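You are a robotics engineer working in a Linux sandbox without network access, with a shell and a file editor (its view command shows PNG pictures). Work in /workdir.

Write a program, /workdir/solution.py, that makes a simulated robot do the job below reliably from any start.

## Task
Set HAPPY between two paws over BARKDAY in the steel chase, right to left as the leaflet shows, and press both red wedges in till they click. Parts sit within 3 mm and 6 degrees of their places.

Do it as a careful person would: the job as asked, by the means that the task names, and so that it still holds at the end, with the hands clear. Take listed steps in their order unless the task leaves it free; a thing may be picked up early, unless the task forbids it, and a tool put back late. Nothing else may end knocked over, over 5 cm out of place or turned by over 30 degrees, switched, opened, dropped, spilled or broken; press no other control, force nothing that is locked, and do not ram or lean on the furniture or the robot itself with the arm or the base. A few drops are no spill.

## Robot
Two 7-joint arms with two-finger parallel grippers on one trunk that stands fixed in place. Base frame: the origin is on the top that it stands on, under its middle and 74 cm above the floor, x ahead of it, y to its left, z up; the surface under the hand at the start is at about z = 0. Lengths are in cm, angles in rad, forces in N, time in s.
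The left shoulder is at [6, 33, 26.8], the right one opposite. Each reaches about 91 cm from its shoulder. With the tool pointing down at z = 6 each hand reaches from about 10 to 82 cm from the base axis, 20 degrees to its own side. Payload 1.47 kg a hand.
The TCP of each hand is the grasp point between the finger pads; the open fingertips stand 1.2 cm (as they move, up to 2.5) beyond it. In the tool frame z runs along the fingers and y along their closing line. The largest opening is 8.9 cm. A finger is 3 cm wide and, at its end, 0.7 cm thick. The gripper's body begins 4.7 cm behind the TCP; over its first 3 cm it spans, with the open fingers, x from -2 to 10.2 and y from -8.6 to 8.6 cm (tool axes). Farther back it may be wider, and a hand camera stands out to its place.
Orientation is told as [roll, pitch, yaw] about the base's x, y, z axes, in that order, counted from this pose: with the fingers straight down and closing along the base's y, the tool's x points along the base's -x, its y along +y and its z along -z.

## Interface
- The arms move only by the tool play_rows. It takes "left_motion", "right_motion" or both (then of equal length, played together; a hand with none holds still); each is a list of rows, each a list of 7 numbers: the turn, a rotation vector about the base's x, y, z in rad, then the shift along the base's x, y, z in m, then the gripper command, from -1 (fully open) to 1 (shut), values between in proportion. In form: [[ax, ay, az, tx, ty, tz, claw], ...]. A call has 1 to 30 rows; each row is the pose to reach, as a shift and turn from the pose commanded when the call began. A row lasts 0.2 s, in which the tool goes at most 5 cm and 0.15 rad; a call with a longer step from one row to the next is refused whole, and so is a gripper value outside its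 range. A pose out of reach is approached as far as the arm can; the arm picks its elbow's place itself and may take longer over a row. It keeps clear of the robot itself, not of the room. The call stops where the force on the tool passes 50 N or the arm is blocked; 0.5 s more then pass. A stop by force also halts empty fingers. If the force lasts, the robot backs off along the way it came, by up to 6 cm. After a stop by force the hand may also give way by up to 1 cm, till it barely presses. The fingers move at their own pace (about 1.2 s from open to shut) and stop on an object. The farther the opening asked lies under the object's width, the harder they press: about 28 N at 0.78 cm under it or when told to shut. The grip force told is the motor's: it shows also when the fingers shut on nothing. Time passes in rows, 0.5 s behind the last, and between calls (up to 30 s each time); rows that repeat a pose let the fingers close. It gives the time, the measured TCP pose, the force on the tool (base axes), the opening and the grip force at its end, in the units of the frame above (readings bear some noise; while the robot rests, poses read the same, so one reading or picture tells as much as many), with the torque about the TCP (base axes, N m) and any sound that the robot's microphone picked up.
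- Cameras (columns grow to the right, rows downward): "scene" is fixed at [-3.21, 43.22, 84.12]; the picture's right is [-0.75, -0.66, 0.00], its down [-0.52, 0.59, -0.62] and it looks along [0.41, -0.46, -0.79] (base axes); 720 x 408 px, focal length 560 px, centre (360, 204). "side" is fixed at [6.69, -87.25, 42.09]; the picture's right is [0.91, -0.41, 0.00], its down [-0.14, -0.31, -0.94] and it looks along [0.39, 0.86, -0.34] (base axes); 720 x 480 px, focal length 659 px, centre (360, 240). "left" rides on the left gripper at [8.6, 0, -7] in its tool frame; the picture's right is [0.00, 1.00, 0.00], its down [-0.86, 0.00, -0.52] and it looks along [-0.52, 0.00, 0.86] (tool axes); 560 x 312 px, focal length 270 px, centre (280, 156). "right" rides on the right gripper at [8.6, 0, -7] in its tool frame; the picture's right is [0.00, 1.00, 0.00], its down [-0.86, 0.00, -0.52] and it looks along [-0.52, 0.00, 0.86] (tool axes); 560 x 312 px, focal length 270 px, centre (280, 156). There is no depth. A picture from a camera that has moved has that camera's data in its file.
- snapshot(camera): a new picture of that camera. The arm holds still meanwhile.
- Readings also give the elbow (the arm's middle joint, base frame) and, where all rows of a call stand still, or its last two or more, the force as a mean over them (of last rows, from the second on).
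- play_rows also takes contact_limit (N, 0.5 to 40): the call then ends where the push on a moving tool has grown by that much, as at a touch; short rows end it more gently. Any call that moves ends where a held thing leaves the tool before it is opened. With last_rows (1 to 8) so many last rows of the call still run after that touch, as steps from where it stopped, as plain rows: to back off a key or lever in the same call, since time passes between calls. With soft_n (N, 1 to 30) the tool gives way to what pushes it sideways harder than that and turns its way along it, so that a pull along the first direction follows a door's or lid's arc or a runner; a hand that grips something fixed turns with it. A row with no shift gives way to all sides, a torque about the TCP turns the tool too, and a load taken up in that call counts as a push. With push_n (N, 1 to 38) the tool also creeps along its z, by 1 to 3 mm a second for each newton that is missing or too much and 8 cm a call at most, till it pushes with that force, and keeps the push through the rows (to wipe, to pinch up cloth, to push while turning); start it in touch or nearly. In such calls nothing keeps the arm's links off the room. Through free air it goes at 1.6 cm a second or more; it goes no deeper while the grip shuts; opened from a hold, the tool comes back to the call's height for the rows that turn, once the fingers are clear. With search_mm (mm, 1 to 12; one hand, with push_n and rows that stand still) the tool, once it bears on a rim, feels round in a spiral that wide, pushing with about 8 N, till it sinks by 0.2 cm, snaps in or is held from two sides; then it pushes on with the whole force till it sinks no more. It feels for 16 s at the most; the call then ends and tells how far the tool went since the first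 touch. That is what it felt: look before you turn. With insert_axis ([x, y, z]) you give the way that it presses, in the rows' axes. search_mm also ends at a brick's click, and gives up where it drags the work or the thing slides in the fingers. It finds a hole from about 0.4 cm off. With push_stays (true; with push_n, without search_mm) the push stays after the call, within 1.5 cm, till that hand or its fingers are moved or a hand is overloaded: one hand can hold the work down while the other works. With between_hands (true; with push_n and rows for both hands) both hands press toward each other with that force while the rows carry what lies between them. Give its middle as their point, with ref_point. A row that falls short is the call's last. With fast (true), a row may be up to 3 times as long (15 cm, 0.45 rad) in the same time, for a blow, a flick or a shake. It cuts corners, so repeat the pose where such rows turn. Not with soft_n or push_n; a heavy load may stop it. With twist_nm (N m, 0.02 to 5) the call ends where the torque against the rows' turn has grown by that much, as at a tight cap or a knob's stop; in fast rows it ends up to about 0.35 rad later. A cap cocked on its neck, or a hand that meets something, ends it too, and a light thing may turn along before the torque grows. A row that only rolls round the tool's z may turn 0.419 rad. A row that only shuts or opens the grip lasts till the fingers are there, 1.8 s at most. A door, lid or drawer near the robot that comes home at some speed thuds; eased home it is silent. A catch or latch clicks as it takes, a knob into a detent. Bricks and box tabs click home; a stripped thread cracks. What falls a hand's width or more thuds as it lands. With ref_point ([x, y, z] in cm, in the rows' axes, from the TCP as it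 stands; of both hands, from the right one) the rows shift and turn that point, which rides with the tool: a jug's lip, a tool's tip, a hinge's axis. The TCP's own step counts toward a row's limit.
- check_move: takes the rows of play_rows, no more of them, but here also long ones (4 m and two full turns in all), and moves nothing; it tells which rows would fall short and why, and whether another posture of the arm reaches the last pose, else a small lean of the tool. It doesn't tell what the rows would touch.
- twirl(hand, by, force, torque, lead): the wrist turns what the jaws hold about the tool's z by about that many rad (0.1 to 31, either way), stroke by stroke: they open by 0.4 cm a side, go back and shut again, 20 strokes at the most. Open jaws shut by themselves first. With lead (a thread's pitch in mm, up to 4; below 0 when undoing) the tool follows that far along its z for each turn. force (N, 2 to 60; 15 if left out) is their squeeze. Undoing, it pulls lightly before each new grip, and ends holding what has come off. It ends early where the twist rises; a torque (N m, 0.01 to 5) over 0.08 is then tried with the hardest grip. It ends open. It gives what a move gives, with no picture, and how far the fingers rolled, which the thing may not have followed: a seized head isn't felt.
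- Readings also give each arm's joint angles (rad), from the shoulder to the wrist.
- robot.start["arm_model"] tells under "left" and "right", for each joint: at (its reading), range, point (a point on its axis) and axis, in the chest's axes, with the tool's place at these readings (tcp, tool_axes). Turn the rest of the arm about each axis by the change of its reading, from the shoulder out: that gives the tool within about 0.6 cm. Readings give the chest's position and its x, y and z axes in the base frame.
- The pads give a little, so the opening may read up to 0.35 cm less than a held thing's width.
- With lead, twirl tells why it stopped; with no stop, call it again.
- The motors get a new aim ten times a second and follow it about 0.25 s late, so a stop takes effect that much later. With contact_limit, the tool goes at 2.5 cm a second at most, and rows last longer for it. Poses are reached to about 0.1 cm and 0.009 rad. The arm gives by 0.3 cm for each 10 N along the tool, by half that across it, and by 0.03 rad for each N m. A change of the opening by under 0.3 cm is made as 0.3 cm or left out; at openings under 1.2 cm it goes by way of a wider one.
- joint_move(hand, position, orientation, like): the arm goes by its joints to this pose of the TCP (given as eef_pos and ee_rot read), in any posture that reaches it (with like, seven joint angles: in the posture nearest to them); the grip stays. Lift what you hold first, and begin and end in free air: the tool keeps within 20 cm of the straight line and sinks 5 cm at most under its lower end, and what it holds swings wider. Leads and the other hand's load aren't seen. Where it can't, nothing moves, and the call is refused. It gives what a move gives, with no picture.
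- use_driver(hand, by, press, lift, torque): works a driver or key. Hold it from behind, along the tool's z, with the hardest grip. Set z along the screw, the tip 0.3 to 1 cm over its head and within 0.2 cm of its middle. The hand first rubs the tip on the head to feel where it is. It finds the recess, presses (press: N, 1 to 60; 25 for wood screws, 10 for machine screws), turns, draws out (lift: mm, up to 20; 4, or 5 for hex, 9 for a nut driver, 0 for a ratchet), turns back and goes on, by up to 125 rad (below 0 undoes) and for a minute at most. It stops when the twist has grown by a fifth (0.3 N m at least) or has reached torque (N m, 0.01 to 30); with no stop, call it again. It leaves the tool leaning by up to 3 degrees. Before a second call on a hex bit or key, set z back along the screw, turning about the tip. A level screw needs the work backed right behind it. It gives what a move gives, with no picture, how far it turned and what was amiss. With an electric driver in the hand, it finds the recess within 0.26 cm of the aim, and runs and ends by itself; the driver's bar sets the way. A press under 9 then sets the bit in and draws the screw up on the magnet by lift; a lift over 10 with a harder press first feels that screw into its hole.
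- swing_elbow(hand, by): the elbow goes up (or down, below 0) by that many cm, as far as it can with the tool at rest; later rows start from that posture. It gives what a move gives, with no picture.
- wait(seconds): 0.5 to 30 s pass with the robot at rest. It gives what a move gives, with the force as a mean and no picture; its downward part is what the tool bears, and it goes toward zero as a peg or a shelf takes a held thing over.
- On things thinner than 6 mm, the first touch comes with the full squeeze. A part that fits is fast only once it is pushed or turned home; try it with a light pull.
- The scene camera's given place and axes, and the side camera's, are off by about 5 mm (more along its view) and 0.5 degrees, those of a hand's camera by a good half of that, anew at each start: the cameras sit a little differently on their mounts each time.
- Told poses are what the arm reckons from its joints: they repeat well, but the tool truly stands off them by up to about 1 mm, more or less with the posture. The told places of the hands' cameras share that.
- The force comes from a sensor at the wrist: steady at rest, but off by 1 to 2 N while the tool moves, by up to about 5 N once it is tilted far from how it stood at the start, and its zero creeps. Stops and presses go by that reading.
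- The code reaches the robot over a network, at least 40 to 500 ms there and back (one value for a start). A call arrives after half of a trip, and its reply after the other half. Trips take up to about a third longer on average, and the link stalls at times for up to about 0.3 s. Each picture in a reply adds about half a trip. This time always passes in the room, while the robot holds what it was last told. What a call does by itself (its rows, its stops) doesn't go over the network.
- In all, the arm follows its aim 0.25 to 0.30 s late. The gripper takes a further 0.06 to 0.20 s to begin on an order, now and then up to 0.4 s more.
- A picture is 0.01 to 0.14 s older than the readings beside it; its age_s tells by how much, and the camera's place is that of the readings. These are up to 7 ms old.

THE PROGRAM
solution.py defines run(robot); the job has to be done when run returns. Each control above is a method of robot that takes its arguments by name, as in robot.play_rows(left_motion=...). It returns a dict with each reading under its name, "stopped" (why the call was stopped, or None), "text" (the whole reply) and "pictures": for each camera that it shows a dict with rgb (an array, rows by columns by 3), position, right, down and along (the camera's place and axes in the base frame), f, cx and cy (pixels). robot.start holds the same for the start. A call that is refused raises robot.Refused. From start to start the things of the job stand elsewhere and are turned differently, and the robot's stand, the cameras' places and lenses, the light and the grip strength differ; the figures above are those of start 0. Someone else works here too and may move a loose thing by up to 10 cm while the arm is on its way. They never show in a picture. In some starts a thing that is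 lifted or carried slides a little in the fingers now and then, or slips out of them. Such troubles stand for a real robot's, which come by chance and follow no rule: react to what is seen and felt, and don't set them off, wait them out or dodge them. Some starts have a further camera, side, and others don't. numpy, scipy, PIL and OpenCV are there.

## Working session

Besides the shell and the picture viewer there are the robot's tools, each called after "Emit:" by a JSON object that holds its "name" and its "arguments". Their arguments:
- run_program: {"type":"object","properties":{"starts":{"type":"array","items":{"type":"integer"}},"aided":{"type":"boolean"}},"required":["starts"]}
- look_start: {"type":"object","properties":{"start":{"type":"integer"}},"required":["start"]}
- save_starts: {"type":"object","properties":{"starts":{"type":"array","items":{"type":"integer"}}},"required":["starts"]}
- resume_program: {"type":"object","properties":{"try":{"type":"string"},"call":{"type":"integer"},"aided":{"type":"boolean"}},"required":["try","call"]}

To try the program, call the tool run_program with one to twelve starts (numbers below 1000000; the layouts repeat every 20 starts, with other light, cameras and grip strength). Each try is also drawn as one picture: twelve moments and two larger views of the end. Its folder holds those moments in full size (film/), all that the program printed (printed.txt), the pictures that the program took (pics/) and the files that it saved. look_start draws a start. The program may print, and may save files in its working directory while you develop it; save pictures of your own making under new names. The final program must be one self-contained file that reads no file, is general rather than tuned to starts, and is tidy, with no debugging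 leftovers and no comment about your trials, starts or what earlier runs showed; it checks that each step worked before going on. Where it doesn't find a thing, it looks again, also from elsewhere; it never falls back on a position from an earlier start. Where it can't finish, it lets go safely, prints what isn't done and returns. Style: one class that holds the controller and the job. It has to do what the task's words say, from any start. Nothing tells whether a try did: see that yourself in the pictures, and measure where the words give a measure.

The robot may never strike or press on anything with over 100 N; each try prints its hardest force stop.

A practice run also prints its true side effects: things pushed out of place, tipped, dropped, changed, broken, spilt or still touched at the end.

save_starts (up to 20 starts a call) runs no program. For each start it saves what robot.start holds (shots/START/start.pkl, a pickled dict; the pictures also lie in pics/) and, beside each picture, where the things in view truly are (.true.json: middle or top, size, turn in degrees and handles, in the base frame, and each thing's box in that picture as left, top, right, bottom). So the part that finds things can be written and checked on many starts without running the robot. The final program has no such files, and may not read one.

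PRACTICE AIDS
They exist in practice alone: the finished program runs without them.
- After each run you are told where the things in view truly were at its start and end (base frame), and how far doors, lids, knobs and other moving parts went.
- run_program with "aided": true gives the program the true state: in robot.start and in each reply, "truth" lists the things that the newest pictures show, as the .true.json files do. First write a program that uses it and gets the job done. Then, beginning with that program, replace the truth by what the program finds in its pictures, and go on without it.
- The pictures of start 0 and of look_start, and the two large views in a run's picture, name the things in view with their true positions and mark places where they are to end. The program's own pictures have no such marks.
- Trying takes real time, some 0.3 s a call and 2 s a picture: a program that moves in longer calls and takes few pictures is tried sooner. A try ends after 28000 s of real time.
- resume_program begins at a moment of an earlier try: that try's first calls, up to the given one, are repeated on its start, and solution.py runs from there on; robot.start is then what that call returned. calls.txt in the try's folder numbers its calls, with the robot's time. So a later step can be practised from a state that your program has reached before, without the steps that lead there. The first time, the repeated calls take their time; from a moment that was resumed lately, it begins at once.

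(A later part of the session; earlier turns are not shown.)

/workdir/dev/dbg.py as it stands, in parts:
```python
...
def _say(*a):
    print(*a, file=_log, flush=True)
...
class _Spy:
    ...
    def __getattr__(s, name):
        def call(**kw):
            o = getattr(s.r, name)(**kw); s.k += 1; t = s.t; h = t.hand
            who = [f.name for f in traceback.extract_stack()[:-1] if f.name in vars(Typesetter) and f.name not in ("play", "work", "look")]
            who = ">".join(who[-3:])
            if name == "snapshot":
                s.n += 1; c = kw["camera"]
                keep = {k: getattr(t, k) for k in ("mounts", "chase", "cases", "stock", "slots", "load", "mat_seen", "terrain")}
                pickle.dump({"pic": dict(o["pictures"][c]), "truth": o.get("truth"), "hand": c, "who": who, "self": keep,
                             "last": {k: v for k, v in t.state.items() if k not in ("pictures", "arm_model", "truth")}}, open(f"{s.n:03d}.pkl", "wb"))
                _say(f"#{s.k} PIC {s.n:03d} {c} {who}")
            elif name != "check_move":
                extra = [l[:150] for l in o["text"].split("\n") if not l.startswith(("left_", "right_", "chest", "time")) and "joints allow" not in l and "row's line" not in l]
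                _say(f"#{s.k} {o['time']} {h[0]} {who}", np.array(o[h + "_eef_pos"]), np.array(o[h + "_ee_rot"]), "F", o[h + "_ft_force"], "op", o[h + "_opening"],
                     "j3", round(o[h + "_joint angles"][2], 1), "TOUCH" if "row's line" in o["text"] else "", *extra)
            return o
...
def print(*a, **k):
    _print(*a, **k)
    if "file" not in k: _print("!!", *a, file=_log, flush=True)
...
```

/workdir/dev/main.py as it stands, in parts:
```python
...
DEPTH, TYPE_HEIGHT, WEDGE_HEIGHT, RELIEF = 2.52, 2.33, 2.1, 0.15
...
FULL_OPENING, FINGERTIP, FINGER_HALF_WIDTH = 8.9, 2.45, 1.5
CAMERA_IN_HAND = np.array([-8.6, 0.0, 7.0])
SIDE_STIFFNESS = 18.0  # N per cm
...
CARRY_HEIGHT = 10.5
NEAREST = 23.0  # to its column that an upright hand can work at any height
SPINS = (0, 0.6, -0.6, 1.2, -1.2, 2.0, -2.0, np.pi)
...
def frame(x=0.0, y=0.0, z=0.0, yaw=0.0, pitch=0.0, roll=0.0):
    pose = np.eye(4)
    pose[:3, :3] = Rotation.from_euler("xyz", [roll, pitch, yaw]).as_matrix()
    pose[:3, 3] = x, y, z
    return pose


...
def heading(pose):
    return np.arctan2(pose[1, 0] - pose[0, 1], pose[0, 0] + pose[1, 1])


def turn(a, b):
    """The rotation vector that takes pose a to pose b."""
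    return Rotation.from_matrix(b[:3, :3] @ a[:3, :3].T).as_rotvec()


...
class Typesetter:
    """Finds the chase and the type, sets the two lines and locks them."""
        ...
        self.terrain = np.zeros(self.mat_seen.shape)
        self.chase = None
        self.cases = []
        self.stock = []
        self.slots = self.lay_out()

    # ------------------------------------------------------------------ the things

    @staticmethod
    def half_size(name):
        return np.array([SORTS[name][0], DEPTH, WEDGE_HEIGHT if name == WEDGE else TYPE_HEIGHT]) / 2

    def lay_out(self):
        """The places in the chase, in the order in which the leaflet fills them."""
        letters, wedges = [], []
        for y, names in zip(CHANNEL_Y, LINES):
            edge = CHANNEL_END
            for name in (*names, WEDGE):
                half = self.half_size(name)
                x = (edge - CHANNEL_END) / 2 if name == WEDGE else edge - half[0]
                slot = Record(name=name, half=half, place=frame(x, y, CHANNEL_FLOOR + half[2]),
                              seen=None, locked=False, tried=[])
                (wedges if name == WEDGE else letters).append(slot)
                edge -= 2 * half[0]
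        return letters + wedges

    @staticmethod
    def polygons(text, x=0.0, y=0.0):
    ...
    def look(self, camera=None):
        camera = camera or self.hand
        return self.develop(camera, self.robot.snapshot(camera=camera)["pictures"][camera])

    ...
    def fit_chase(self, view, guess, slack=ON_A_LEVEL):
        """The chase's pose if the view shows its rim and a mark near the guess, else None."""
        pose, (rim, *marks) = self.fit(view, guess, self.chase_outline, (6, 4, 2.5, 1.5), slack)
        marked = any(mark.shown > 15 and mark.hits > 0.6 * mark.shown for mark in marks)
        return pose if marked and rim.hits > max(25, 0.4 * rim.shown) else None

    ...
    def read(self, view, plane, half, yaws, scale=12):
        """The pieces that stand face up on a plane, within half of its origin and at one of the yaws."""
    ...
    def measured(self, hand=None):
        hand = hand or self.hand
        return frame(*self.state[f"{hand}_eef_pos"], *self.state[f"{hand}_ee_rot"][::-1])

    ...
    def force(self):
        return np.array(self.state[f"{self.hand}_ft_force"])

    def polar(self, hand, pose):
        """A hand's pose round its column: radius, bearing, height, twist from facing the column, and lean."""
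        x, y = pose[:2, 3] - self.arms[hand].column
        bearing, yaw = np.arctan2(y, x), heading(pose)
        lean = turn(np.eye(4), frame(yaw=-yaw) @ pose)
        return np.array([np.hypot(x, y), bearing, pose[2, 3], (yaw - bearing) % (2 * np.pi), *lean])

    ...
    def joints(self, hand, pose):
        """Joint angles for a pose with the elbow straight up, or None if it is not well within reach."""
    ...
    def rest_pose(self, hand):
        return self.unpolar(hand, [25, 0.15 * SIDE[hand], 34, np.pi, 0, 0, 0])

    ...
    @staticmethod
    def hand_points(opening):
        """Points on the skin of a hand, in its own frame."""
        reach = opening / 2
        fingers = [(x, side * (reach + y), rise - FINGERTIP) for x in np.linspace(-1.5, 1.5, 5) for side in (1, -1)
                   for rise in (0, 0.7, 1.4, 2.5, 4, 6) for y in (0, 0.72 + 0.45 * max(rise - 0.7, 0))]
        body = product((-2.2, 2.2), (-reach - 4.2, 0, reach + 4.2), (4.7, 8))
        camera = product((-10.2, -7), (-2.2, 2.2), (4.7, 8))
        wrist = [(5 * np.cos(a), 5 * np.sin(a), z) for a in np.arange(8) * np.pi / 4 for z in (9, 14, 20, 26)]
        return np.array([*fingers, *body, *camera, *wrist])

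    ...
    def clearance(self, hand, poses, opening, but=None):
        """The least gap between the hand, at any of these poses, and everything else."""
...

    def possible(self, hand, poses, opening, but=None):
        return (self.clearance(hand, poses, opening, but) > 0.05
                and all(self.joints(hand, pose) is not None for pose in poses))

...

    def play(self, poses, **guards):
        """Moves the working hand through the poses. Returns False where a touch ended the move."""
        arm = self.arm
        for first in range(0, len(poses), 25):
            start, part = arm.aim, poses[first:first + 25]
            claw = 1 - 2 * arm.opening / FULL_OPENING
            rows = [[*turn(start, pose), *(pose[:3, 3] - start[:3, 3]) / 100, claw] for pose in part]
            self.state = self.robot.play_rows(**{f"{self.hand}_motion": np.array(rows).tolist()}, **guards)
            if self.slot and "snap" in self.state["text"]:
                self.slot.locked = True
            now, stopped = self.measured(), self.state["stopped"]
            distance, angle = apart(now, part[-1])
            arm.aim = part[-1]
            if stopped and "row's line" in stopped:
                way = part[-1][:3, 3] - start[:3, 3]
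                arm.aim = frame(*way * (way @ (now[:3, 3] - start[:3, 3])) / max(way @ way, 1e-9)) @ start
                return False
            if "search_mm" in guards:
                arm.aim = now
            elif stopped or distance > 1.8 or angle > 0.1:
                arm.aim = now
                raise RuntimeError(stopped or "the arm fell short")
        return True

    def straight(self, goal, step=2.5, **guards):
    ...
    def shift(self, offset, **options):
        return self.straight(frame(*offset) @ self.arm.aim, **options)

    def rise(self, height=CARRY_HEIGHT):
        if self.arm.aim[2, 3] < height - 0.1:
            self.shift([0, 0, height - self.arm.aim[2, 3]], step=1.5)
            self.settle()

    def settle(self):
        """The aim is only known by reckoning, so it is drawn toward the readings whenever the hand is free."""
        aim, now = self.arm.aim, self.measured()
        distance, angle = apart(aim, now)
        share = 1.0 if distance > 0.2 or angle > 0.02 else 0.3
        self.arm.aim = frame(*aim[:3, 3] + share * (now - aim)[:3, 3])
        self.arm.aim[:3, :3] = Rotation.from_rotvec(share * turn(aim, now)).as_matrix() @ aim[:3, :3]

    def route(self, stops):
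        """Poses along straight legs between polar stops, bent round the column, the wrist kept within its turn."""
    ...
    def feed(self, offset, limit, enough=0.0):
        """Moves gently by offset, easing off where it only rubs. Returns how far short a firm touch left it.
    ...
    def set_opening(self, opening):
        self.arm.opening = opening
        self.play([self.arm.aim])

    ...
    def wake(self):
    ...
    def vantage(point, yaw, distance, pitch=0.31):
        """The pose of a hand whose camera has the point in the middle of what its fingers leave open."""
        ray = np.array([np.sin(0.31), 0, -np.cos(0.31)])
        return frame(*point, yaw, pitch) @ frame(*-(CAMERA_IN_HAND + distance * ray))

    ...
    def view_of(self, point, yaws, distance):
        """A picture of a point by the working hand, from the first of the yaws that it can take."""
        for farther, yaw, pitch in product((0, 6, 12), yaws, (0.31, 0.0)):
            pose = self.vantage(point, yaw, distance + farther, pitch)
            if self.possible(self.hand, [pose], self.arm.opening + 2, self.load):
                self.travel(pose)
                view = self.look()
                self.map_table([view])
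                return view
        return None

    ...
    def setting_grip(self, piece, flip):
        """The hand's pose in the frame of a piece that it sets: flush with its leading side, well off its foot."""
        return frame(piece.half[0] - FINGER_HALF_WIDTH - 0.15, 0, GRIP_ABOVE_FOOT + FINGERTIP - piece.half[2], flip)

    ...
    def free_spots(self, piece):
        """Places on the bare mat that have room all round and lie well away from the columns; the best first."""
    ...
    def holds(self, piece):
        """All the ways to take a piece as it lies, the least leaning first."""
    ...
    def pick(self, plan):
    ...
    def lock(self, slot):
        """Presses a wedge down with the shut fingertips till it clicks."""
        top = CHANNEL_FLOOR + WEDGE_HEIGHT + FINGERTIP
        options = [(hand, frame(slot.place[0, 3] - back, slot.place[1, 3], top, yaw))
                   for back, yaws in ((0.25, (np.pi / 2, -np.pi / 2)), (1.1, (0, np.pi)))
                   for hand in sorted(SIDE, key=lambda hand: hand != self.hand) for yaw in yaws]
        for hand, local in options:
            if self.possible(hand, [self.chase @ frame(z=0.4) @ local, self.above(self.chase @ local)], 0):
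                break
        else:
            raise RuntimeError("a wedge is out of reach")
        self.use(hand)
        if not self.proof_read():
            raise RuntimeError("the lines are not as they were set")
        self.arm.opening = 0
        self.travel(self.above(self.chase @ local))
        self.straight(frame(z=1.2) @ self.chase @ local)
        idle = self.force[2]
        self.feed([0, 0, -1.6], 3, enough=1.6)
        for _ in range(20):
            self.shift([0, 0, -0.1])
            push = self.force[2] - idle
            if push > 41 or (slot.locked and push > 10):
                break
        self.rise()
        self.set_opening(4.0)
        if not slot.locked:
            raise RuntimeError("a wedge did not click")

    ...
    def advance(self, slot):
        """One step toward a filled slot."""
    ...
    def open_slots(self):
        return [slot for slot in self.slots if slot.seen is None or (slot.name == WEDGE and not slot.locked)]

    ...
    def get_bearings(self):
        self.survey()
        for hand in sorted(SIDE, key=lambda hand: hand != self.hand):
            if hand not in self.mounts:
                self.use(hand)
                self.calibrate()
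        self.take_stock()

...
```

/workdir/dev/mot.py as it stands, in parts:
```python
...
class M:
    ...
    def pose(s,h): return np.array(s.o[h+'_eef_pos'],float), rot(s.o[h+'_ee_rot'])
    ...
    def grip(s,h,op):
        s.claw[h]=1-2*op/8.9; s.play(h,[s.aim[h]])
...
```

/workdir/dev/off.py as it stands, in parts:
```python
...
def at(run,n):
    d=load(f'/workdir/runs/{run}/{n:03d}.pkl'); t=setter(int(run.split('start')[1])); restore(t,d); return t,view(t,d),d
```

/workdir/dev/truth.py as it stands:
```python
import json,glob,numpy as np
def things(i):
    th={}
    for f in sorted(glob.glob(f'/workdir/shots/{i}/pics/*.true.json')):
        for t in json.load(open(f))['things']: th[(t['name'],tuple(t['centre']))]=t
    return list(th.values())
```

```bash
cd /workdir; cp dev/main.py dev/main_v2.py; cat > dev/patch.py <<'EOF'
import re
P='/workdir/dev/main.py'
class Src:
    def __init__(s): s.t=open(P).read()
    def sub(s,a,b):
        assert s.t.count(a)==1,(s.t.count(a),a); s.t=s.t.replace(a,b)
    def span(s,name):
        m=re.search(r'(    @\w+\n)?    def %s\(.*?(?=\n    def |\n    @|\n    # ---|\n\ndef run)'%name,s.t,re.S); assert m,name; return m.span()
    def method(s,name,new):
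        a,b=s.span(name); s.t=s.t[:a]+new.strip('\n')+'\n'+s.t[b:]
    def drop(s,name):
        a,b=s.span(name); s.t=s.t[:a]+s.t[b+1:]
    def after(s,name,new):
        a,b=s.span(name); s.t=s.t[:b]+'\n'+new.strip('\n')+'\n'+s.t[b:]
    def save(s): compile(s.t,P,'exec'); open(P,'w').write(s.t)
EOF
export PYTHONPATH=dev:$PYTHONPATH; python - <<'EOF'
from patch import Src
s=Src()
s.sub('''        marked = any(mark.shown > 15 and mark.hits > 0.6 * mark.shown for mark in marks)
        return pose if marked and rim.hits > max(25, 0.4 * rim.shown) else None''',
'''        marked = sum(mark.shown > 15 and mark.hits > 0.6 * mark.shown for mark in marks)
        return pose if marked + (rim.hits > max(20, 0.3 * rim.shown)) > 1 and rim.hits > 10 else None''')
s.method('hand_points','''
    @staticmethod
    def hand_points(opening):
        """Points on the skin of a hand, in its own frame."""
        fingers = [(x, side * (opening / 2 + y), rise - FINGERTIP) for x in np.linspace(-1.5, 1.5, 5)
                   for side in (1, -1) for rise, thickness in FINGER for y in (0, thickness)]
        body = product((-2.2, 2.2), (-opening / 2 - 4.2, 0, opening / 2 + 4.2), (4.7, 8))
        housing = product((-2.5, 2.5), (-6, 6), (11, 14))
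        camera = product((-10.2, -7), (-2.2, 2.2), (4.7, 8))
        wrist = [(5 * np.cos(a), 5 * np.sin(a), z) for a in np.arange(8) * np.pi / 4 for z in (9, 14, 20, 26)]
        return np.array([*fingers, *body, *housing, *camera, *wrist])
''')
s.sub('''CAMERA_IN_HAND =''','''FINGER = ((0, 0.72), (0.6, 0.72), (1.15, 1.3), (2.5, 1.5), (4, 2.2), (6, 3.1))  # thickness by height over the tip
CAMERA_IN_HAND =''')
s.method('possible','''
    def possible(self, hand, poses, opening, but=None, margin=0.05):
        return (self.clearance(hand, poses, opening, but) > margin
                and all(self.joints(hand, pose) is not None for pose in poses))
''')
s.sub('''            claw = 1 - 2 * arm.opening / FULL_OPENING
            rows = [[*turn(start, pose), *(pose[:3, 3] - start[:3, 3]) / 100, claw] for pose in part]
            self.state = self.robot.play_rows(**{f"{self.hand}_motion": np.array(rows).tolist()}, **guards)
''','''            self.state = self.robot.play_rows(**self.motion(part), **guards)
''')
s.sub('''    def play(self, poses, **guards):''','''    def motion(self, poses):
        start, claw = self.arm.aim, 1 - 2 * self.arm.opening / FULL_OPENING
        rows = [[*turn(start, pose), *(pose[:3, 3] - start[:3, 3]) / 100, claw] for pose in poses]
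        return {f"{self.hand}_motion": np.array(rows).tolist()}

    def play(self, poses, **guards):''')
s.method('travel','''
    def waypoint(self, pose, lift):
        """A polar stop near a pose: upright, at a height for carrying and well away from both columns."""
        spot = pose[:2, 3]
        for arm in self.arms.values():
            spot = arm.column + (spot - arm.column) * max(1, NEAREST / np.linalg.norm(spot - arm.column))
        stop = self.polar(self.hand, frame(*spot, max(pose[2, 3], CARRY_HEIGHT) + lift))
        stop[3] = self.polar(self.hand, pose)[3]
        return stop

    def way_to(self, goal):
        """Poses through free air to a goal: direct, or else upright and as low as is clear. None if there is no way."""
        ends, ways = [self.arm.aim, goal], []
        at_ends = self.clearance(self.hand, ends, self.arm.opening, self.load) - 0.1
        for lift in (None, 0, 4, 10, 18):
            via = [] if lift is None else [self.waypoint(pose, lift) for pose in ends]
            poses = self.route([self.polar(self.hand, ends[0]), *via, self.polar(self.hand, goal)])
            ways.append((min(self.clearance(self.hand, poses, self.arm.opening, self.load), at_ends, 1.5), poses))
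        for room, poses in sorted(ways, key=lambda way: -way[0]):
            if room >= min(at_ends, 0) and all(self.joints(self.hand, pose) is not None for pose in poses[2:-2:3]):
                reply = self.robot.check_move(**self.motion([*poses[::len(poses) // 29 + 1], goal]))
                if f"{self.hand} hand would fall short" not in reply:
                    return [*poses, goal]
        return None

    def travel(self, goal, way=None):
        way = way or self.way_to(goal)
        if way is None:
            raise RuntimeError("there is no clear way for the hand")
        self.play(way)
        self.settle()
''')
s.sub('''            if self.possible(self.hand, [pose], self.arm.opening + 2, self.load):
                self.travel(pose)
''','''            way = self.possible(self.hand, [pose], self.arm.opening + 2, self.load, 1.0) and self.way_to(pose)
            if way:
                self.travel(pose, way)
''')
s.sub('''        idle = self.force[2]
        self.feed([0, 0, -1.6], 3, enough=1.6)
        for _ in range(20):
            self.shift([0, 0, -0.1])
            push = self.force[2] - idle
            if push > 41 or (slot.locked and push > 10):
                break
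''','''        idle = self.force
        self.feed([0, 0, -1.6], 3, enough=1.6)
        for _ in range(20):
            push = self.force - idle
            if push[2] > 42 or (slot.locked and push[2] > 10):
                break
            self.shift([*np.clip(0.7 * push[:2] / SIDE_STIFFNESS, -0.1, 0.1), -0.15 if push[2] < 25 else -0.1])
''')
s.save()
EOF
grep -n "the rows would\|would reach\|check_move" -r runs/00[2-9]*/printed.txt runs/010*/printed.txt runs/009*/log.txt runs/010*/log.txt 2>/dev/null | head -5 | cut -c1-300
```

```text
(no output)
```

```bash
cd /workdir; cat > dev/ex9.py <<'EOF'

def run(robot):
    spy = _Spy(robot); t = Typesetter(spy); spy.t = t
    rng = np.random.default_rng(int(robot.start["left_eef_pos"][0] * 100))
    try:
        t.wake(); t.get_bearings()
        k = int(rng.integers(2, 6))
        while sum(s.seen is not None for s in t.slots) < k:
            t.advance(t.open_slots()[0])
    except Exception:
        _say(traceback.format_exc()); print("ENDED early"); return
    t.slot = None
    mat = t.free_spots(t.stock[0])
    targets = [t.chase @ frame(6 + rng.uniform(-2, 2), rng.uniform(-3.5, 3.5)), t.chase @ frame(-6 + rng.uniform(-2, 2), rng.uniform(-3.5, 3.5)),
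               frame(*mat[0]), frame(*mat[60])]
    targets += [c @ frame(x + rng.uniform(-2, 2), rng.uniform(-4, 4)) for x in (-6.5, 6.5) for c in t.cases]
    for target in targets:
        try:
            order = [t.stock[i] for i in rng.permutation(len(t.stock))]
            plan = None
            for piece in order:
                for plan in t.holds(piece)[:2]:
                    if plan.width == DEPTH: break
                else: plan = None
                if plan is None: continue
                plan.grip = t.setting_grip(piece, 0 if plan.grip[0, 0] > 0 else np.pi)
                goals = [frame(*target[:2, 3], CARRY_HEIGHT, y) for y in rng.uniform(-3, 3, 8)]
                goals = [g for g in goals if t.possible(plan.hand, [g], 4)]
                if goals: break
                plan = None
            if plan is None: print("no plan"); continue
            t.pick(plan)
            t.travel(goals[0])
            a = rng.uniform(0, 6.28); v = rng.choice([0.0, 1.0, 2.0]) * np.array([np.cos(a), np.sin(a), 0])
            if not t.possible(t.hand, [frame(*v * j) @ goals[0] for j in (-3, 3)], 4): v = v * 0
            t.straight(frame(*-3 * v) @ goals[0])
            s0 = t.arm.aim
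            rows = [[0, 0, 0, *(v * j / 100), 1 if j < 2 else 0.1] for j in (1, 2, 3, 4, 5, 5)]
            t.load = None
            t.state = spy.play_rows(**{t.hand + "_motion": np.array(rows).tolist()})
            t.arm.aim = t.measured(); t.arm.opening = 4.0
            t.set_opening(4.0)
            point = np.r_[target[:2, 3], 2.5]
            _say("DROP", piece.name, point, spy.n + 1)
            start = t.polar(t.hand, frame(*point))[1]
            rounds = [0.8, 2.3, 3.9, 5.4]
            if t.polar(t.hand, t.arm.aim)[3] > np.pi: rounds.reverse()
            t.view_of(point, [heading(t.arm.aim) + k for k in SPINS], 22)
            for twist in rounds:
                for far, skew, pitch in product((0, 6), (0, 0.3, -0.3), (-0.35, -0.1)):
                    pose = t.vantage(point, start + twist + skew, 19 + far, pitch)
                    way = t.possible(t.hand, [pose], 6, None, 1.0) and t.way_to(pose)
                    if way:
                        t.travel(pose, way); t.look(); break
            _say("END", spy.n)
        except Exception as e:
            print("failed", str(e)[:80])
            t.load = None
            try: t.set_opening(4.0); t.rise()
            except Exception: pass
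EOF
cat dev/main.py dev/dbg.py dev/ex9.py > solution.py
```

```text
(no output)
```

Emit:
{"name": "run_program", "arguments": {"starts": [32,33,24,27], "aided": true}}

```text
start 32: the program ran to its end; ended at 23 s after 16 calls; force stops 0; side effects: none; picture: runs/015_start32/film.png
truly, at the start (base frame, cm): steel type chase middle [20.4, -15.9, 0.9], turned -85.0 degrees; paw print type middle [20.1, 9.5, 3.6], turned -94.0 degrees; letter h type middle [24.2, -47.7, 3.6], turned -90.0 degrees; letter a type middle [19.8, 5.3, 3.6], turned -94.0 degrees; letter p type middle [14.4, 14.1, 3.6], turned -94.0 degrees; letter p type middle [24.3, -35.1, 3.6], turned -90.0 degrees; letter y type middle [21.0, 22.0, 3.6], turned -94.0 degrees; paw print type middle [18.4, -30.9, 3.6], turned -90.0 degrees; letter b type middle [20.4, 13.7, 3.6], turned -94.0 degrees; letter a type middle [13.8, 5.7, 3.6], turned -94.0 degrees; letter r type middle [18.3, -39.3, 3.6], turned -90.0 degrees; letter k type middle [15.0, 22.5, 3.6], turned -94.0 degrees; letter d type middle [24.4, -30.9, 3.6], turned -90.0 degrees; letter a type middle [24.3, -43.5, 3.6], turned -90.0 degrees; letter y type middle [18.3, -43.5, 3.6], turned -90.0 degrees; red locking wedge middle [14.1, 9.9, 3.5], turned -94.0 degrees
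truly, at the end (base frame, cm): steel type chase middle [20.4, -15.9, 0.9], turned -85.0 degrees; paw print type middle [20.1, 9.5, 3.6], turned -94.0 degrees; letter h type middle [24.2, -47.7, 3.6], turned -90.0 degrees; letter a type middle [19.8, 5.3, 3.6], turned -94.0 degrees; letter p type middle [14.4, 14.1, 3.6], turned -94.0 degrees; letter p type middle [24.3, -35.1, 3.6], turned -90.0 degrees; letter y type middle [21.0, 22.0, 3.6], turned -94.0 degrees; paw print type middle [18.4, -30.9, 3.6], turned -90.0 degrees; letter b type middle [20.4, 13.7, 3.6], turned -94.0 degrees; letter a type middle [13.8, 5.7, 3.6], turned -94.0 degrees; letter r type middle [18.3, -39.3, 3.6], turned -90.0 degrees; letter k type middle [15.0, 22.5, 3.6], turned -94.0 degrees; letter d type middle [24.4, -30.9, 3.6], turned -90.0 degrees; letter a type middle [24.3, -43.5, 3.6], turned -90.0 degrees; letter y type middle [18.3, -43.5, 3.6], turned -90.0 degrees; red locking wedge middle [14.1, 9.9, 3.5], turned -94.0 degrees
ENDED early

start 33: the program ran to its end; ended at 22 s after 15 calls; force stops 0; side effects: none; picture: runs/015_start33/film.png
truly, at the start (base frame, cm): steel type chase middle [27.8, -20.3, 0.9], turned -81.0 degrees; paw print type middle [25.0, 6.4, 3.6], turned -56.0 degrees; letter h type middle [31.4, -55.3, 3.6], turned -72.0 degrees; letter a type middle [27.4, 3.0, 3.6], turned -56.0 degrees; letter p type middle [17.7, 6.5, 3.6], turned -56.0 degrees; letter p type middle [27.6, -43.4, 3.6], turned -72.0 degrees; letter y type middle [17.9, 16.8, 3.6], turned -56.0 degrees; paw print type middle [20.5, -41.2, 3.6], turned -72.0 degrees; letter b type middle [22.6, 9.9, 3.6], turned -56.0 degrees; letter a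 type middle [22.5, -0.4, 3.6], turned -56.0 degrees; letter r type middle [23.1, -49.2, 3.6], turned -72.0 degrees; letter k type middle [12.9, 13.4, 3.6], turned -56.0 degrees; letter d type middle [26.3, -39.4, 3.6], turned -72.0 degrees; letter a type middle [30.1, -51.3, 3.6], turned -72.0 degrees; letter y type middle [24.4, -53.2, 3.6], turned -72.0 degrees; red locking wedge middle [20.1, 3.0, 3.5], turned -56.0 degrees
truly, at the end (base frame, cm): steel type chase middle [27.8, -20.3, 0.9], turned -81.0 degrees; paw print type middle [25.0, 6.4, 3.6], turned -56.0 degrees; letter h type middle [31.4, -55.3, 3.6], turned -72.0 degrees; letter a type middle [27.4, 3.0, 3.6], turned -56.0 degrees; letter p type middle [17.7, 6.5, 3.6], turned -56.0 degrees; letter p type middle [27.6, -43.4, 3.6], turned -72.0 degrees; letter y type middle [17.9, 16.8, 3.6], turned -56.0 degrees; paw print type middle [20.5, -41.2, 3.6], turned -72.0 degrees; letter b type middle [22.6, 9.9, 3.6], turned -56.0 degrees; letter a type middle [22.5, -0.4, 3.6], turned -56.0 degrees; letter r type middle [23.1, -49.2, 3.6], turned -72.0 degrees; letter k type middle [12.9, 13.4, 3.6], turned -56.0 degrees; letter d type middle [26.3, -39.4, 3.6], turned -72.0 degrees; letter a type middle [30.1, -51.3, 3.6], turned -72.0 degrees; letter y type middle [24.4, -53.2, 3.6], turned -72.0 degrees; red locking wedge middle [20.1, 3.0, 3.5], turned -56.0 degrees
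ENDED early

start 24: the program ran to its end; ended at 23 s after 16 calls; force stops 0; side effects: none; picture: runs/015_start24/film.png
truly, at the start (base frame, cm): steel type chase middle [22.6, -14.7, 0.9], turned 93.0 degrees; paw print type middle [24.5, 10.2, 3.6], turned -72.0 degrees; letter h type middle [29.5, -50.6, 3.6], turned -94.0 degrees; letter a type middle [25.8, 6.2, 3.6], turned -72.0 degrees; letter p type middle [17.4, 12.3, 3.6], turned -72.0 degrees; letter p type middle [30.4, -38.1, 3.6], turned -94.0 degrees; letter y type middle [20.5, 22.1, 3.6], turned -72.0 degrees; paw print type middle [24.7, -33.5, 3.6], turned -94.0 degrees; letter b type middle [23.1, 14.2, 3.6], turned -72.0 degrees; letter a type middle [20.1, 4.3, 3.6], turned -72.0 degrees; letter r type middle [24.1, -41.8, 3.6], turned -94.0 degrees; letter k type middle [14.8, 20.2, 3.6], turned -72.0 degrees; letter d type middle [30.7, -33.9, 3.6], turned -94.0 degrees; letter a type middle [29.8, -46.4, 3.6], turned -94.0 degrees; letter y type middle [23.8, -46.0, 3.6], turned -94.0 degrees; red locking wedge middle [18.8, 8.3, 3.5], turned -72.0 degrees
truly, at the end (base frame, cm): steel type chase middle [22.6, -14.7, 0.9], turned 93.0 degrees; paw print type middle [24.5, 10.2, 3.6], turned -72.0 degrees; letter h type middle [29.5, -50.6, 3.6], turned -94.0 degrees; letter a type middle [25.8, 6.2, 3.6], turned -72.0 degrees; letter p type middle [17.4, 12.3, 3.6], turned -72.0 degrees; letter p type middle [30.4, -38.1, 3.6], turned -94.0 degrees; letter y type middle [20.5, 22.1, 3.6], turned -72.0 degrees; paw print type middle [24.7, -33.5, 3.6], turned -94.0 degrees; letter b type middle [23.1, 14.2, 3.6], turned -72.0 degrees; letter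 a type middle [20.1, 4.3, 3.6], turned -72.0 degrees; letter r type middle [24.1, -41.8, 3.6], turned -94.0 degrees; letter k type middle [14.8, 20.2, 3.6], turned -72.0 degrees; letter d type middle [30.7, -33.9, 3.6], turned -94.0 degrees; letter a type middle [29.8, -46.4, 3.6], turned -94.0 degrees; letter y type middle [23.8, -46.0, 3.6], turned -94.0 degrees; red locking wedge middle [18.8, 8.3, 3.5], turned -72.0 degrees
ENDED early

start 27: the program ran to its end; ended at 24 s after 15 calls; force stops 0; side effects: none; picture: runs/015_start27/film.png
truly, at the start (base frame, cm): steel type chase middle [25.5, -0.6, 0.9], turned 149.0 degrees; paw print type middle [22.9, 19.4, 3.6], turned -104.0 degrees; letter h type middle [24.2, -36.0, 3.6], turned -104.0 degrees; letter a type middle [21.9, 15.4, 3.6], turned -104.0 degrees; letter p type middle [18.2, 25.0, 3.6], turned -104.0 degrees; letter p type middle [27.2, -23.7, 3.6], turned -104.0 degrees; letter y type middle [26.1, 31.6, 3.6], turned -104.0 degrees; paw print type middle [22.3, -18.2, 3.6], turned -104.0 degrees; letter b type middle [24.0, 23.5, 3.6], turned -104.0 degrees; letter a type middle [16.1, 16.9, 3.6], turned -104.0 degrees; letter r type middle [20.3, -26.4, 3.6], turned -104.0 degrees; letter k type middle [20.3, 33.1, 3.6], turned -104.0 degrees; letter d type middle [28.2, -19.7, 3.6], turned -104.0 degrees; letter a type middle [25.2, -31.9, 3.6], turned -104.0 degrees; letter y type middle [19.3, -30.5, 3.6], turned -104.0 degrees; red locking wedge middle [17.1, 20.9, 3.5], turned -104.0 degrees
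truly, at the end (base frame, cm): steel type chase middle [25.5, -0.6, 0.9], turned 149.0 degrees; paw print type middle [22.9, 19.4, 3.6], turned -104.0 degrees; letter h type middle [24.2, -36.0, 3.6], turned -104.0 degrees; letter a type middle [21.9, 15.4, 3.6], turned -104.0 degrees; letter p type middle [18.2, 25.0, 3.6], turned -104.0 degrees; letter p type middle [27.2, -23.7, 3.6], turned -104.0 degrees; letter y type middle [26.1, 31.6, 3.6], turned -104.0 degrees; paw print type middle [22.3, -18.2, 3.6], turned -104.0 degrees; letter b type middle [24.0, 23.5, 3.6], turned -104.0 degrees; letter a type middle [16.1, 16.9, 3.6], turned -104.0 degrees; letter r type middle [20.3, -26.4, 3.6], turned -104.0 degrees; letter k type middle [20.3, 33.1, 3.6], turned -104.0 degrees; letter d type middle [28.2, -19.7, 3.6], turned -104.0 degrees; letter a type middle [25.2, -31.9, 3.6], turned -104.0 degrees; letter y type middle [19.3, -30.5, 3.6], turned -104.0 degrees; red locking wedge middle [17.1, 20.9, 3.5], turned -104.0 degrees
ENDED early
```

```bash
cd /workdir; tail -16 runs/015_start32/log.txt | cut -c1-200; tail -4 runs/015_start32/calls.txt | cut -c1-300; grep -rn "check_move" dev/ex*.py | head -5 | cut -c1-200; grep -rhn "would" runs/00*/printed.txt runs/010*/* runs/012*/log.txt 2>/dev/null | grep -v "would meet\|row " | head -3 | cut -c1-200
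```

```text
  File "solution.py", line 1180, in g
    out = f(self, *a, **k)
  File "solution.py", line 736, in survey
    self.use(hand)
    ~~~~~~~~^^^^^^
  File "solution.py", line 689, in use
    self.park()
    ~~~~~~~~~^^
  File "solution.py", line 682, in park
    self.travel(self.rest_pose(self.hand))
    ~~~~~~~~~~~^^^^^^^^^^^^^^^^^^^^^^^^^^^
  File "solution.py", line 643, in travel
    raise RuntimeError("there is no clear way for the hand")
RuntimeError: there is no clear way for the hand

!! ENDED early
13 22.1 s check_move
14 22.2 s check_move
15 22.4 s check_move
16 22.6 s check_move
dev/ex8.py:9:        return robot.check_move(**{hand + "_motion": np.array(rows).tolist()})
```

```bash
cd /workdir; cat dev/main.py > solution.py; cat >> solution.py <<'EOF'

def run(robot):
    t = Typesetter(robot)
    t.hand = "right"
    for g in (frame(0,0,1) @ t.arm.aim, frame(80,0,1) @ t.arm.aim):
        r = robot.check_move(**t.motion([g]))
        print({k: v for k, v in r.items() if k != "pictures"})
EOF
```

```text
(no output)
```

Emit:
{"name": "resume_program", "arguments": {"try": "015_start32", "call": 6}}

```text
start 32: the program ran to its end; ended at 12 s after 2 calls; force stops 0; side effects: none; picture: runs/016_start32/film.png
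truly, at the start (base frame, cm): steel type chase middle [20.4, -15.9, 0.9], turned -85.0 degrees; paw print type middle [20.1, 9.5, 3.6], turned -94.0 degrees; letter h type middle [24.2, -47.7, 3.6], turned -90.0 degrees; letter a type middle [19.8, 5.3, 3.6], turned -94.0 degrees; letter p type middle [14.4, 14.1, 3.6], turned -94.0 degrees; letter p type middle [24.3, -35.1, 3.6], turned -90.0 degrees; letter y type middle [21.0, 22.0, 3.6], turned -94.0 degrees; paw print type middle [18.4, -30.9, 3.6], turned -90.0 degrees; letter b type middle [20.4, 13.7, 3.6], turned -94.0 degrees; letter a type middle [13.8, 5.7, 3.6], turned -94.0 degrees; letter r type middle [18.3, -39.3, 3.6], turned -90.0 degrees; letter k type middle [15.0, 22.5, 3.6], turned -94.0 degrees; letter d type middle [24.4, -30.9, 3.6], turned -90.0 degrees; letter a type middle [24.3, -43.5, 3.6], turned -90.0 degrees; letter y type middle [18.3, -43.5, 3.6], turned -90.0 degrees; red locking wedge middle [14.1, 9.9, 3.5], turned -94.0 degrees
truly, at the end (base frame, cm): steel type chase middle [20.4, -15.9, 0.9], turned -85.0 degrees; paw print type middle [20.1, 9.5, 3.6], turned -94.0 degrees; letter h type middle [24.2, -47.7, 3.6], turned -90.0 degrees; letter a type middle [19.8, 5.3, 3.6], turned -94.0 degrees; letter p type middle [14.4, 14.1, 3.6], turned -94.0 degrees; letter p type middle [24.3, -35.1, 3.6], turned -90.0 degrees; letter y type middle [21.0, 22.0, 3.6], turned -94.0 degrees; paw print type middle [18.4, -30.9, 3.6], turned -90.0 degrees; letter b type middle [20.4, 13.7, 3.6], turned -94.0 degrees; letter a type middle [13.8, 5.7, 3.6], turned -94.0 degrees; letter r type middle [18.3, -39.3, 3.6], turned -90.0 degrees; letter k type middle [15.0, 22.5,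 3.6], turned -94.0 degrees; letter d type middle [24.4, -30.9, 3.6], turned -90.0 degrees; letter a type middle [24.3, -43.5, 3.6], turned -90.0 degrees; letter y type middle [18.3, -43.5, 3.6], turned -90.0 degrees; red locking wedge middle [14.1, 9.9, 3.5], turned -94.0 degrees
{'stopped': None, 'text': 'every row is in reach', 'every row is in reach': ''}
{'stopped': None, 'text': 'right hand would fall short: row 1 (row 1: the arm is stretched; short by 41.0 cm and 0.0 rad; no clear posture reaches the last pose from here)', 'right hand would fall short': 'row 1 (row 1: the arm is stretched; short by 41.0 cm and 0.0 rad; no clear posture reaches the last pose from here)'}
```

```bash
cd /workdir; python - <<'EOF'
p='dev/dbg.py'; t=open(p).read()
t=t.replace('''            elif name != "check_move":''','''            elif name == "check_move":
                if "short" in o["text"]: _say(f"#{s.k} CHECK {who}", len(list(kw.values())[0]), o["text"][-230:])
            else:''')
open(p,'w').write(t)
EOF
cat runs/015_start32/calls.txt | cut -c1-100; head -12 runs/015_start32/log.txt | cut -c1-200; cat dev/main.py dev/dbg.py > solution.py; cat >> solution.py <<'EOF'
def run(robot):
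    spy = _Spy(robot); t = Typesetter(spy); spy.t = t
    robot.start.setdefault("arm_model", None)
    t.hand = "right"
    print(t.way_to(t.rest_pose("right")) is None)
EOF
```

```text
1 1.2 s play_rows
2 2.7 s play_rows
3 3.9 s play_rows
4 5.2 s play_rows
5 8.6 s joint_move
6 12.1 s joint_move
7 13.0 s play_rows
8 13.1 s check_move
9 18.8 s play_rows
10 21.6 s play_rows
11 21.7 s snapshot
12 21.9 s check_move
13 22.1 s check_move
14 22.2 s check_move
15 22.4 s check_move
16 22.6 s check_move
#1 1.2 l rise>shift>straight [37.48 11.   33.97] [ 0.  0. -0.] F [-0.1, 0.1, 0.1] op 8.88 j3 -0.4 
#2 2.7 l wake>straight [32.27 14.65 34.  ] [0. 0. 0.] F [0.0, 0.0, 0.1] op 8.88 j3 -0.3 
#3 3.9 r rise>shift>straight [ 39.39 -24.25  33.96] [0. 0. 0.] F [-0.1, 0.2, 0.1] op 8.88 j3 -0.7 
#4 5.2 r wake>straight [ 36.9  -24.89  33.95] [0. 0. 0.] F [0.1, 0.3, -0.1] op 8.88 j3 -0.7 
#5 8.6 l wake>reset_posture [30.71 36.73 33.97] [ 0.   -0.   -2.99] F [0.1, -0.1, 0.2] op 8.88 j3 -0.0 
#6 12.1 r wake>reset_posture [ 30.67 -36.74  33.98] [-0.    0.    2.99] F [0.2, 0.4, 0.2] op 8.88 j3 -0.0 
#7 13.0 r get_bearings>survey>set_opening [ 30.68 -36.74  33.99] [-0.    0.    2.99] F [0.0, 0.5, 0.3] op 8.88 j3 -0.0 
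#9 18.8 r get_bearings>survey>travel [ 28.83 -19.85  36.79] [-0.    0.25 -0.91] F [0.3, 0.3, 0.1] op 8.88 j3 -0.3 
#10 21.6 r get_bearings>survey>travel [ 27.97 -12.94  38.  ] [-0.    0.35 -0.01] F [0.0, -0.1, 0.1] op 8.88 j3 -0.4 
#11 PIC 001 right get_bearings>survey
Traceback (most recent call last):
  File "solution.py", line 1211, in run
```

```bash
cd /workdir; export PYTHONPATH=dev:$PYTHONPATH; python - <<'EOF'
from off import *
t,v,d=at('015_start32',1)
class R:
    def check_move(s,**k):
        r=np.array(list(k.values())[0]); print(len(r)); print(r[::2]); return {'right hand would fall short':1}
t.robot=R()
t.way_to(t.rest_pose('right')) if 0 else None
ends=[t.arm.aim,t.rest_pose('right')]
poses=t.route([t.polar('right',e) for e in ends]); R().check_move(**t.motion([*poses[::len(poses)//29+1],ends[1]]))
EOF
cat dev/main.py dev/dbg.py > solution.py; cat >> solution.py <<'EOF'
def run(robot):
    spy = _Spy(robot); t = Typesetter(spy); spy.t = t
    t.hand = "right"
    ends=[t.arm.aim,t.rest_pose('right')]
    poses=t.route([t.polar('right',e) for e in ends])
    m=t.motion([*poses[::len(poses)//29+1],ends[1]])
    print(robot.check_move(**m)["text"])
    r=np.array(m["right_motion"])
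    for k in range(1,len(r)):
        o=r[k,:3]*(1-2*np.pi/np.linalg.norm(r[k,:3]))
        if np.linalg.norm(o-r[k-1,:3])<np.linalg.norm(r[k,:3]-r[k-1,:3]): r[k,:3]=o
    print(robot.check_move(right_motion=r.tolist())["text"])
EOF
```

```text
19
[[-0.   -0.01 -0.05  0.   -0.   -0.   -1.  ]
 [-0.01 -0.05 -0.43  0.   -0.03 -0.01 -1.  ]
 [-0.04 -0.09 -0.82  0.01 -0.06 -0.01 -1.  ]
 [-0.08 -0.12 -1.2   0.01 -0.09 -0.02 -1.  ]
 [-0.14 -0.13 -1.59  0.01 -0.12 -0.02 -1.  ]
 [-0.21 -0.14 -1.97  0.02 -0.15 -0.02 -1.  ]
 [-0.3  -0.12 -2.35  0.02 -0.17 -0.03 -1.  ]
 [-0.4  -0.08 -2.73  0.02 -0.2  -0.03 -1.  ]
 [-0.52 -0.   -3.1   0.03 -0.23 -0.04 -1.  ]
 [ 0.52 -0.04  2.95  0.03 -0.24 -0.04 -1.  ]]
```

Emit:
{"name": "resume_program", "arguments": {"try": "015_start32", "call": 10}}

```text
start 32: the program ran to its end; ended at 22 s after 2 calls; force stops 0; side effects: none; picture: runs/017_start32/film.png
truly, at the start (base frame, cm): steel type chase middle [20.4, -15.9, 0.9], turned -85.0 degrees; paw print type middle [20.1, 9.5, 3.6], turned -94.0 degrees; letter h type middle [24.2, -47.7, 3.6], turned -90.0 degrees; letter a type middle [19.8, 5.3, 3.6], turned -94.0 degrees; letter p type middle [14.4, 14.1, 3.6], turned -94.0 degrees; letter p type middle [24.3, -35.1, 3.6], turned -90.0 degrees; letter y type middle [21.0, 22.0, 3.6], turned -94.0 degrees; paw print type middle [18.4, -30.9, 3.6], turned -90.0 degrees; letter b type middle [20.4, 13.7, 3.6], turned -94.0 degrees; letter a type middle [13.8, 5.7, 3.6], turned -94.0 degrees; letter r type middle [18.3, -39.3, 3.6], turned -90.0 degrees; letter k type middle [15.0, 22.5, 3.6], turned -94.0 degrees; letter d type middle [24.4, -30.9, 3.6], turned -90.0 degrees; letter a type middle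 [24.3, -43.5, 3.6], turned -90.0 degrees; letter y type middle [18.3, -43.5, 3.6], turned -90.0 degrees; red locking wedge middle [14.1, 9.9, 3.5], turned -94.0 degrees
truly, at the end (base frame, cm): steel type chase middle [20.4, -15.9, 0.9], turned -85.0 degrees; paw print type middle [20.1, 9.5, 3.6], turned -94.0 degrees; letter h type middle [24.2, -47.7, 3.6], turned -90.0 degrees; letter a type middle [19.8, 5.3, 3.6], turned -94.0 degrees; letter p type middle [14.4, 14.1, 3.6], turned -94.0 degrees; letter p type middle [24.3, -35.1, 3.6], turned -90.0 degrees; letter y type middle [21.0, 22.0, 3.6], turned -94.0 degrees; paw print type middle [18.4, -30.9, 3.6], turned -90.0 degrees; letter b type middle [20.4, 13.7, 3.6], turned -94.0 degrees; letter a type middle [13.8, 5.7, 3.6], turned -94.0 degrees; letter r type middle [18.3, -39.3, 3.6], turned -90.0 degrees; letter k type middle [15.0, 22.5, 3.6], turned -94.0 degrees; letter d type middle [24.4, -30.9, 3.6], turned -90.0 degrees; letter a type middle [24.3, -43.5, 3.6], turned -90.0 degrees; letter y type middle [18.3, -43.5, 3.6], turned -90.0 degrees; red locking wedge middle [14.1, 9.9, 3.5], turned -94.0 degrees
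right hand would fall short: row 17, 18, 19 (row 17: the arm would meet the robot's body; short by 0.2 cm and 0.716 rad; another posture of the arm reaches the last pose)
every row is in reach
```

```bash
cd /workdir; export PYTHONPATH=dev:$PYTHONPATH; python - <<'EOF'
from patch import Src
s=Src()
s.method('motion','''
    def motion(self, poses):
        """The rows that take the working hand through the poses, their turns counted on beyond half a turn."""
        rows, spin = [], np.zeros(3)
        for pose in poses:
            short = turn(self.arm.aim, pose)
            spins = short + np.outer([0, -2 * np.pi, 2 * np.pi], short / max(np.linalg.norm(short), 1e-9))
            spin = spins[np.linalg.norm(spins - spin, axis=1).argmin()]
            rows.append([*spin, *(pose - self.arm.aim)[:3, 3] / 100, 1 - 2 * self.arm.opening / FULL_OPENING])
        return {f"{self.hand}_motion": np.array(rows).tolist()}
''')
s.save()
EOF
cat dev/main.py dev/dbg.py dev/ex9.py > solution.py
```

```text
(no output)
```

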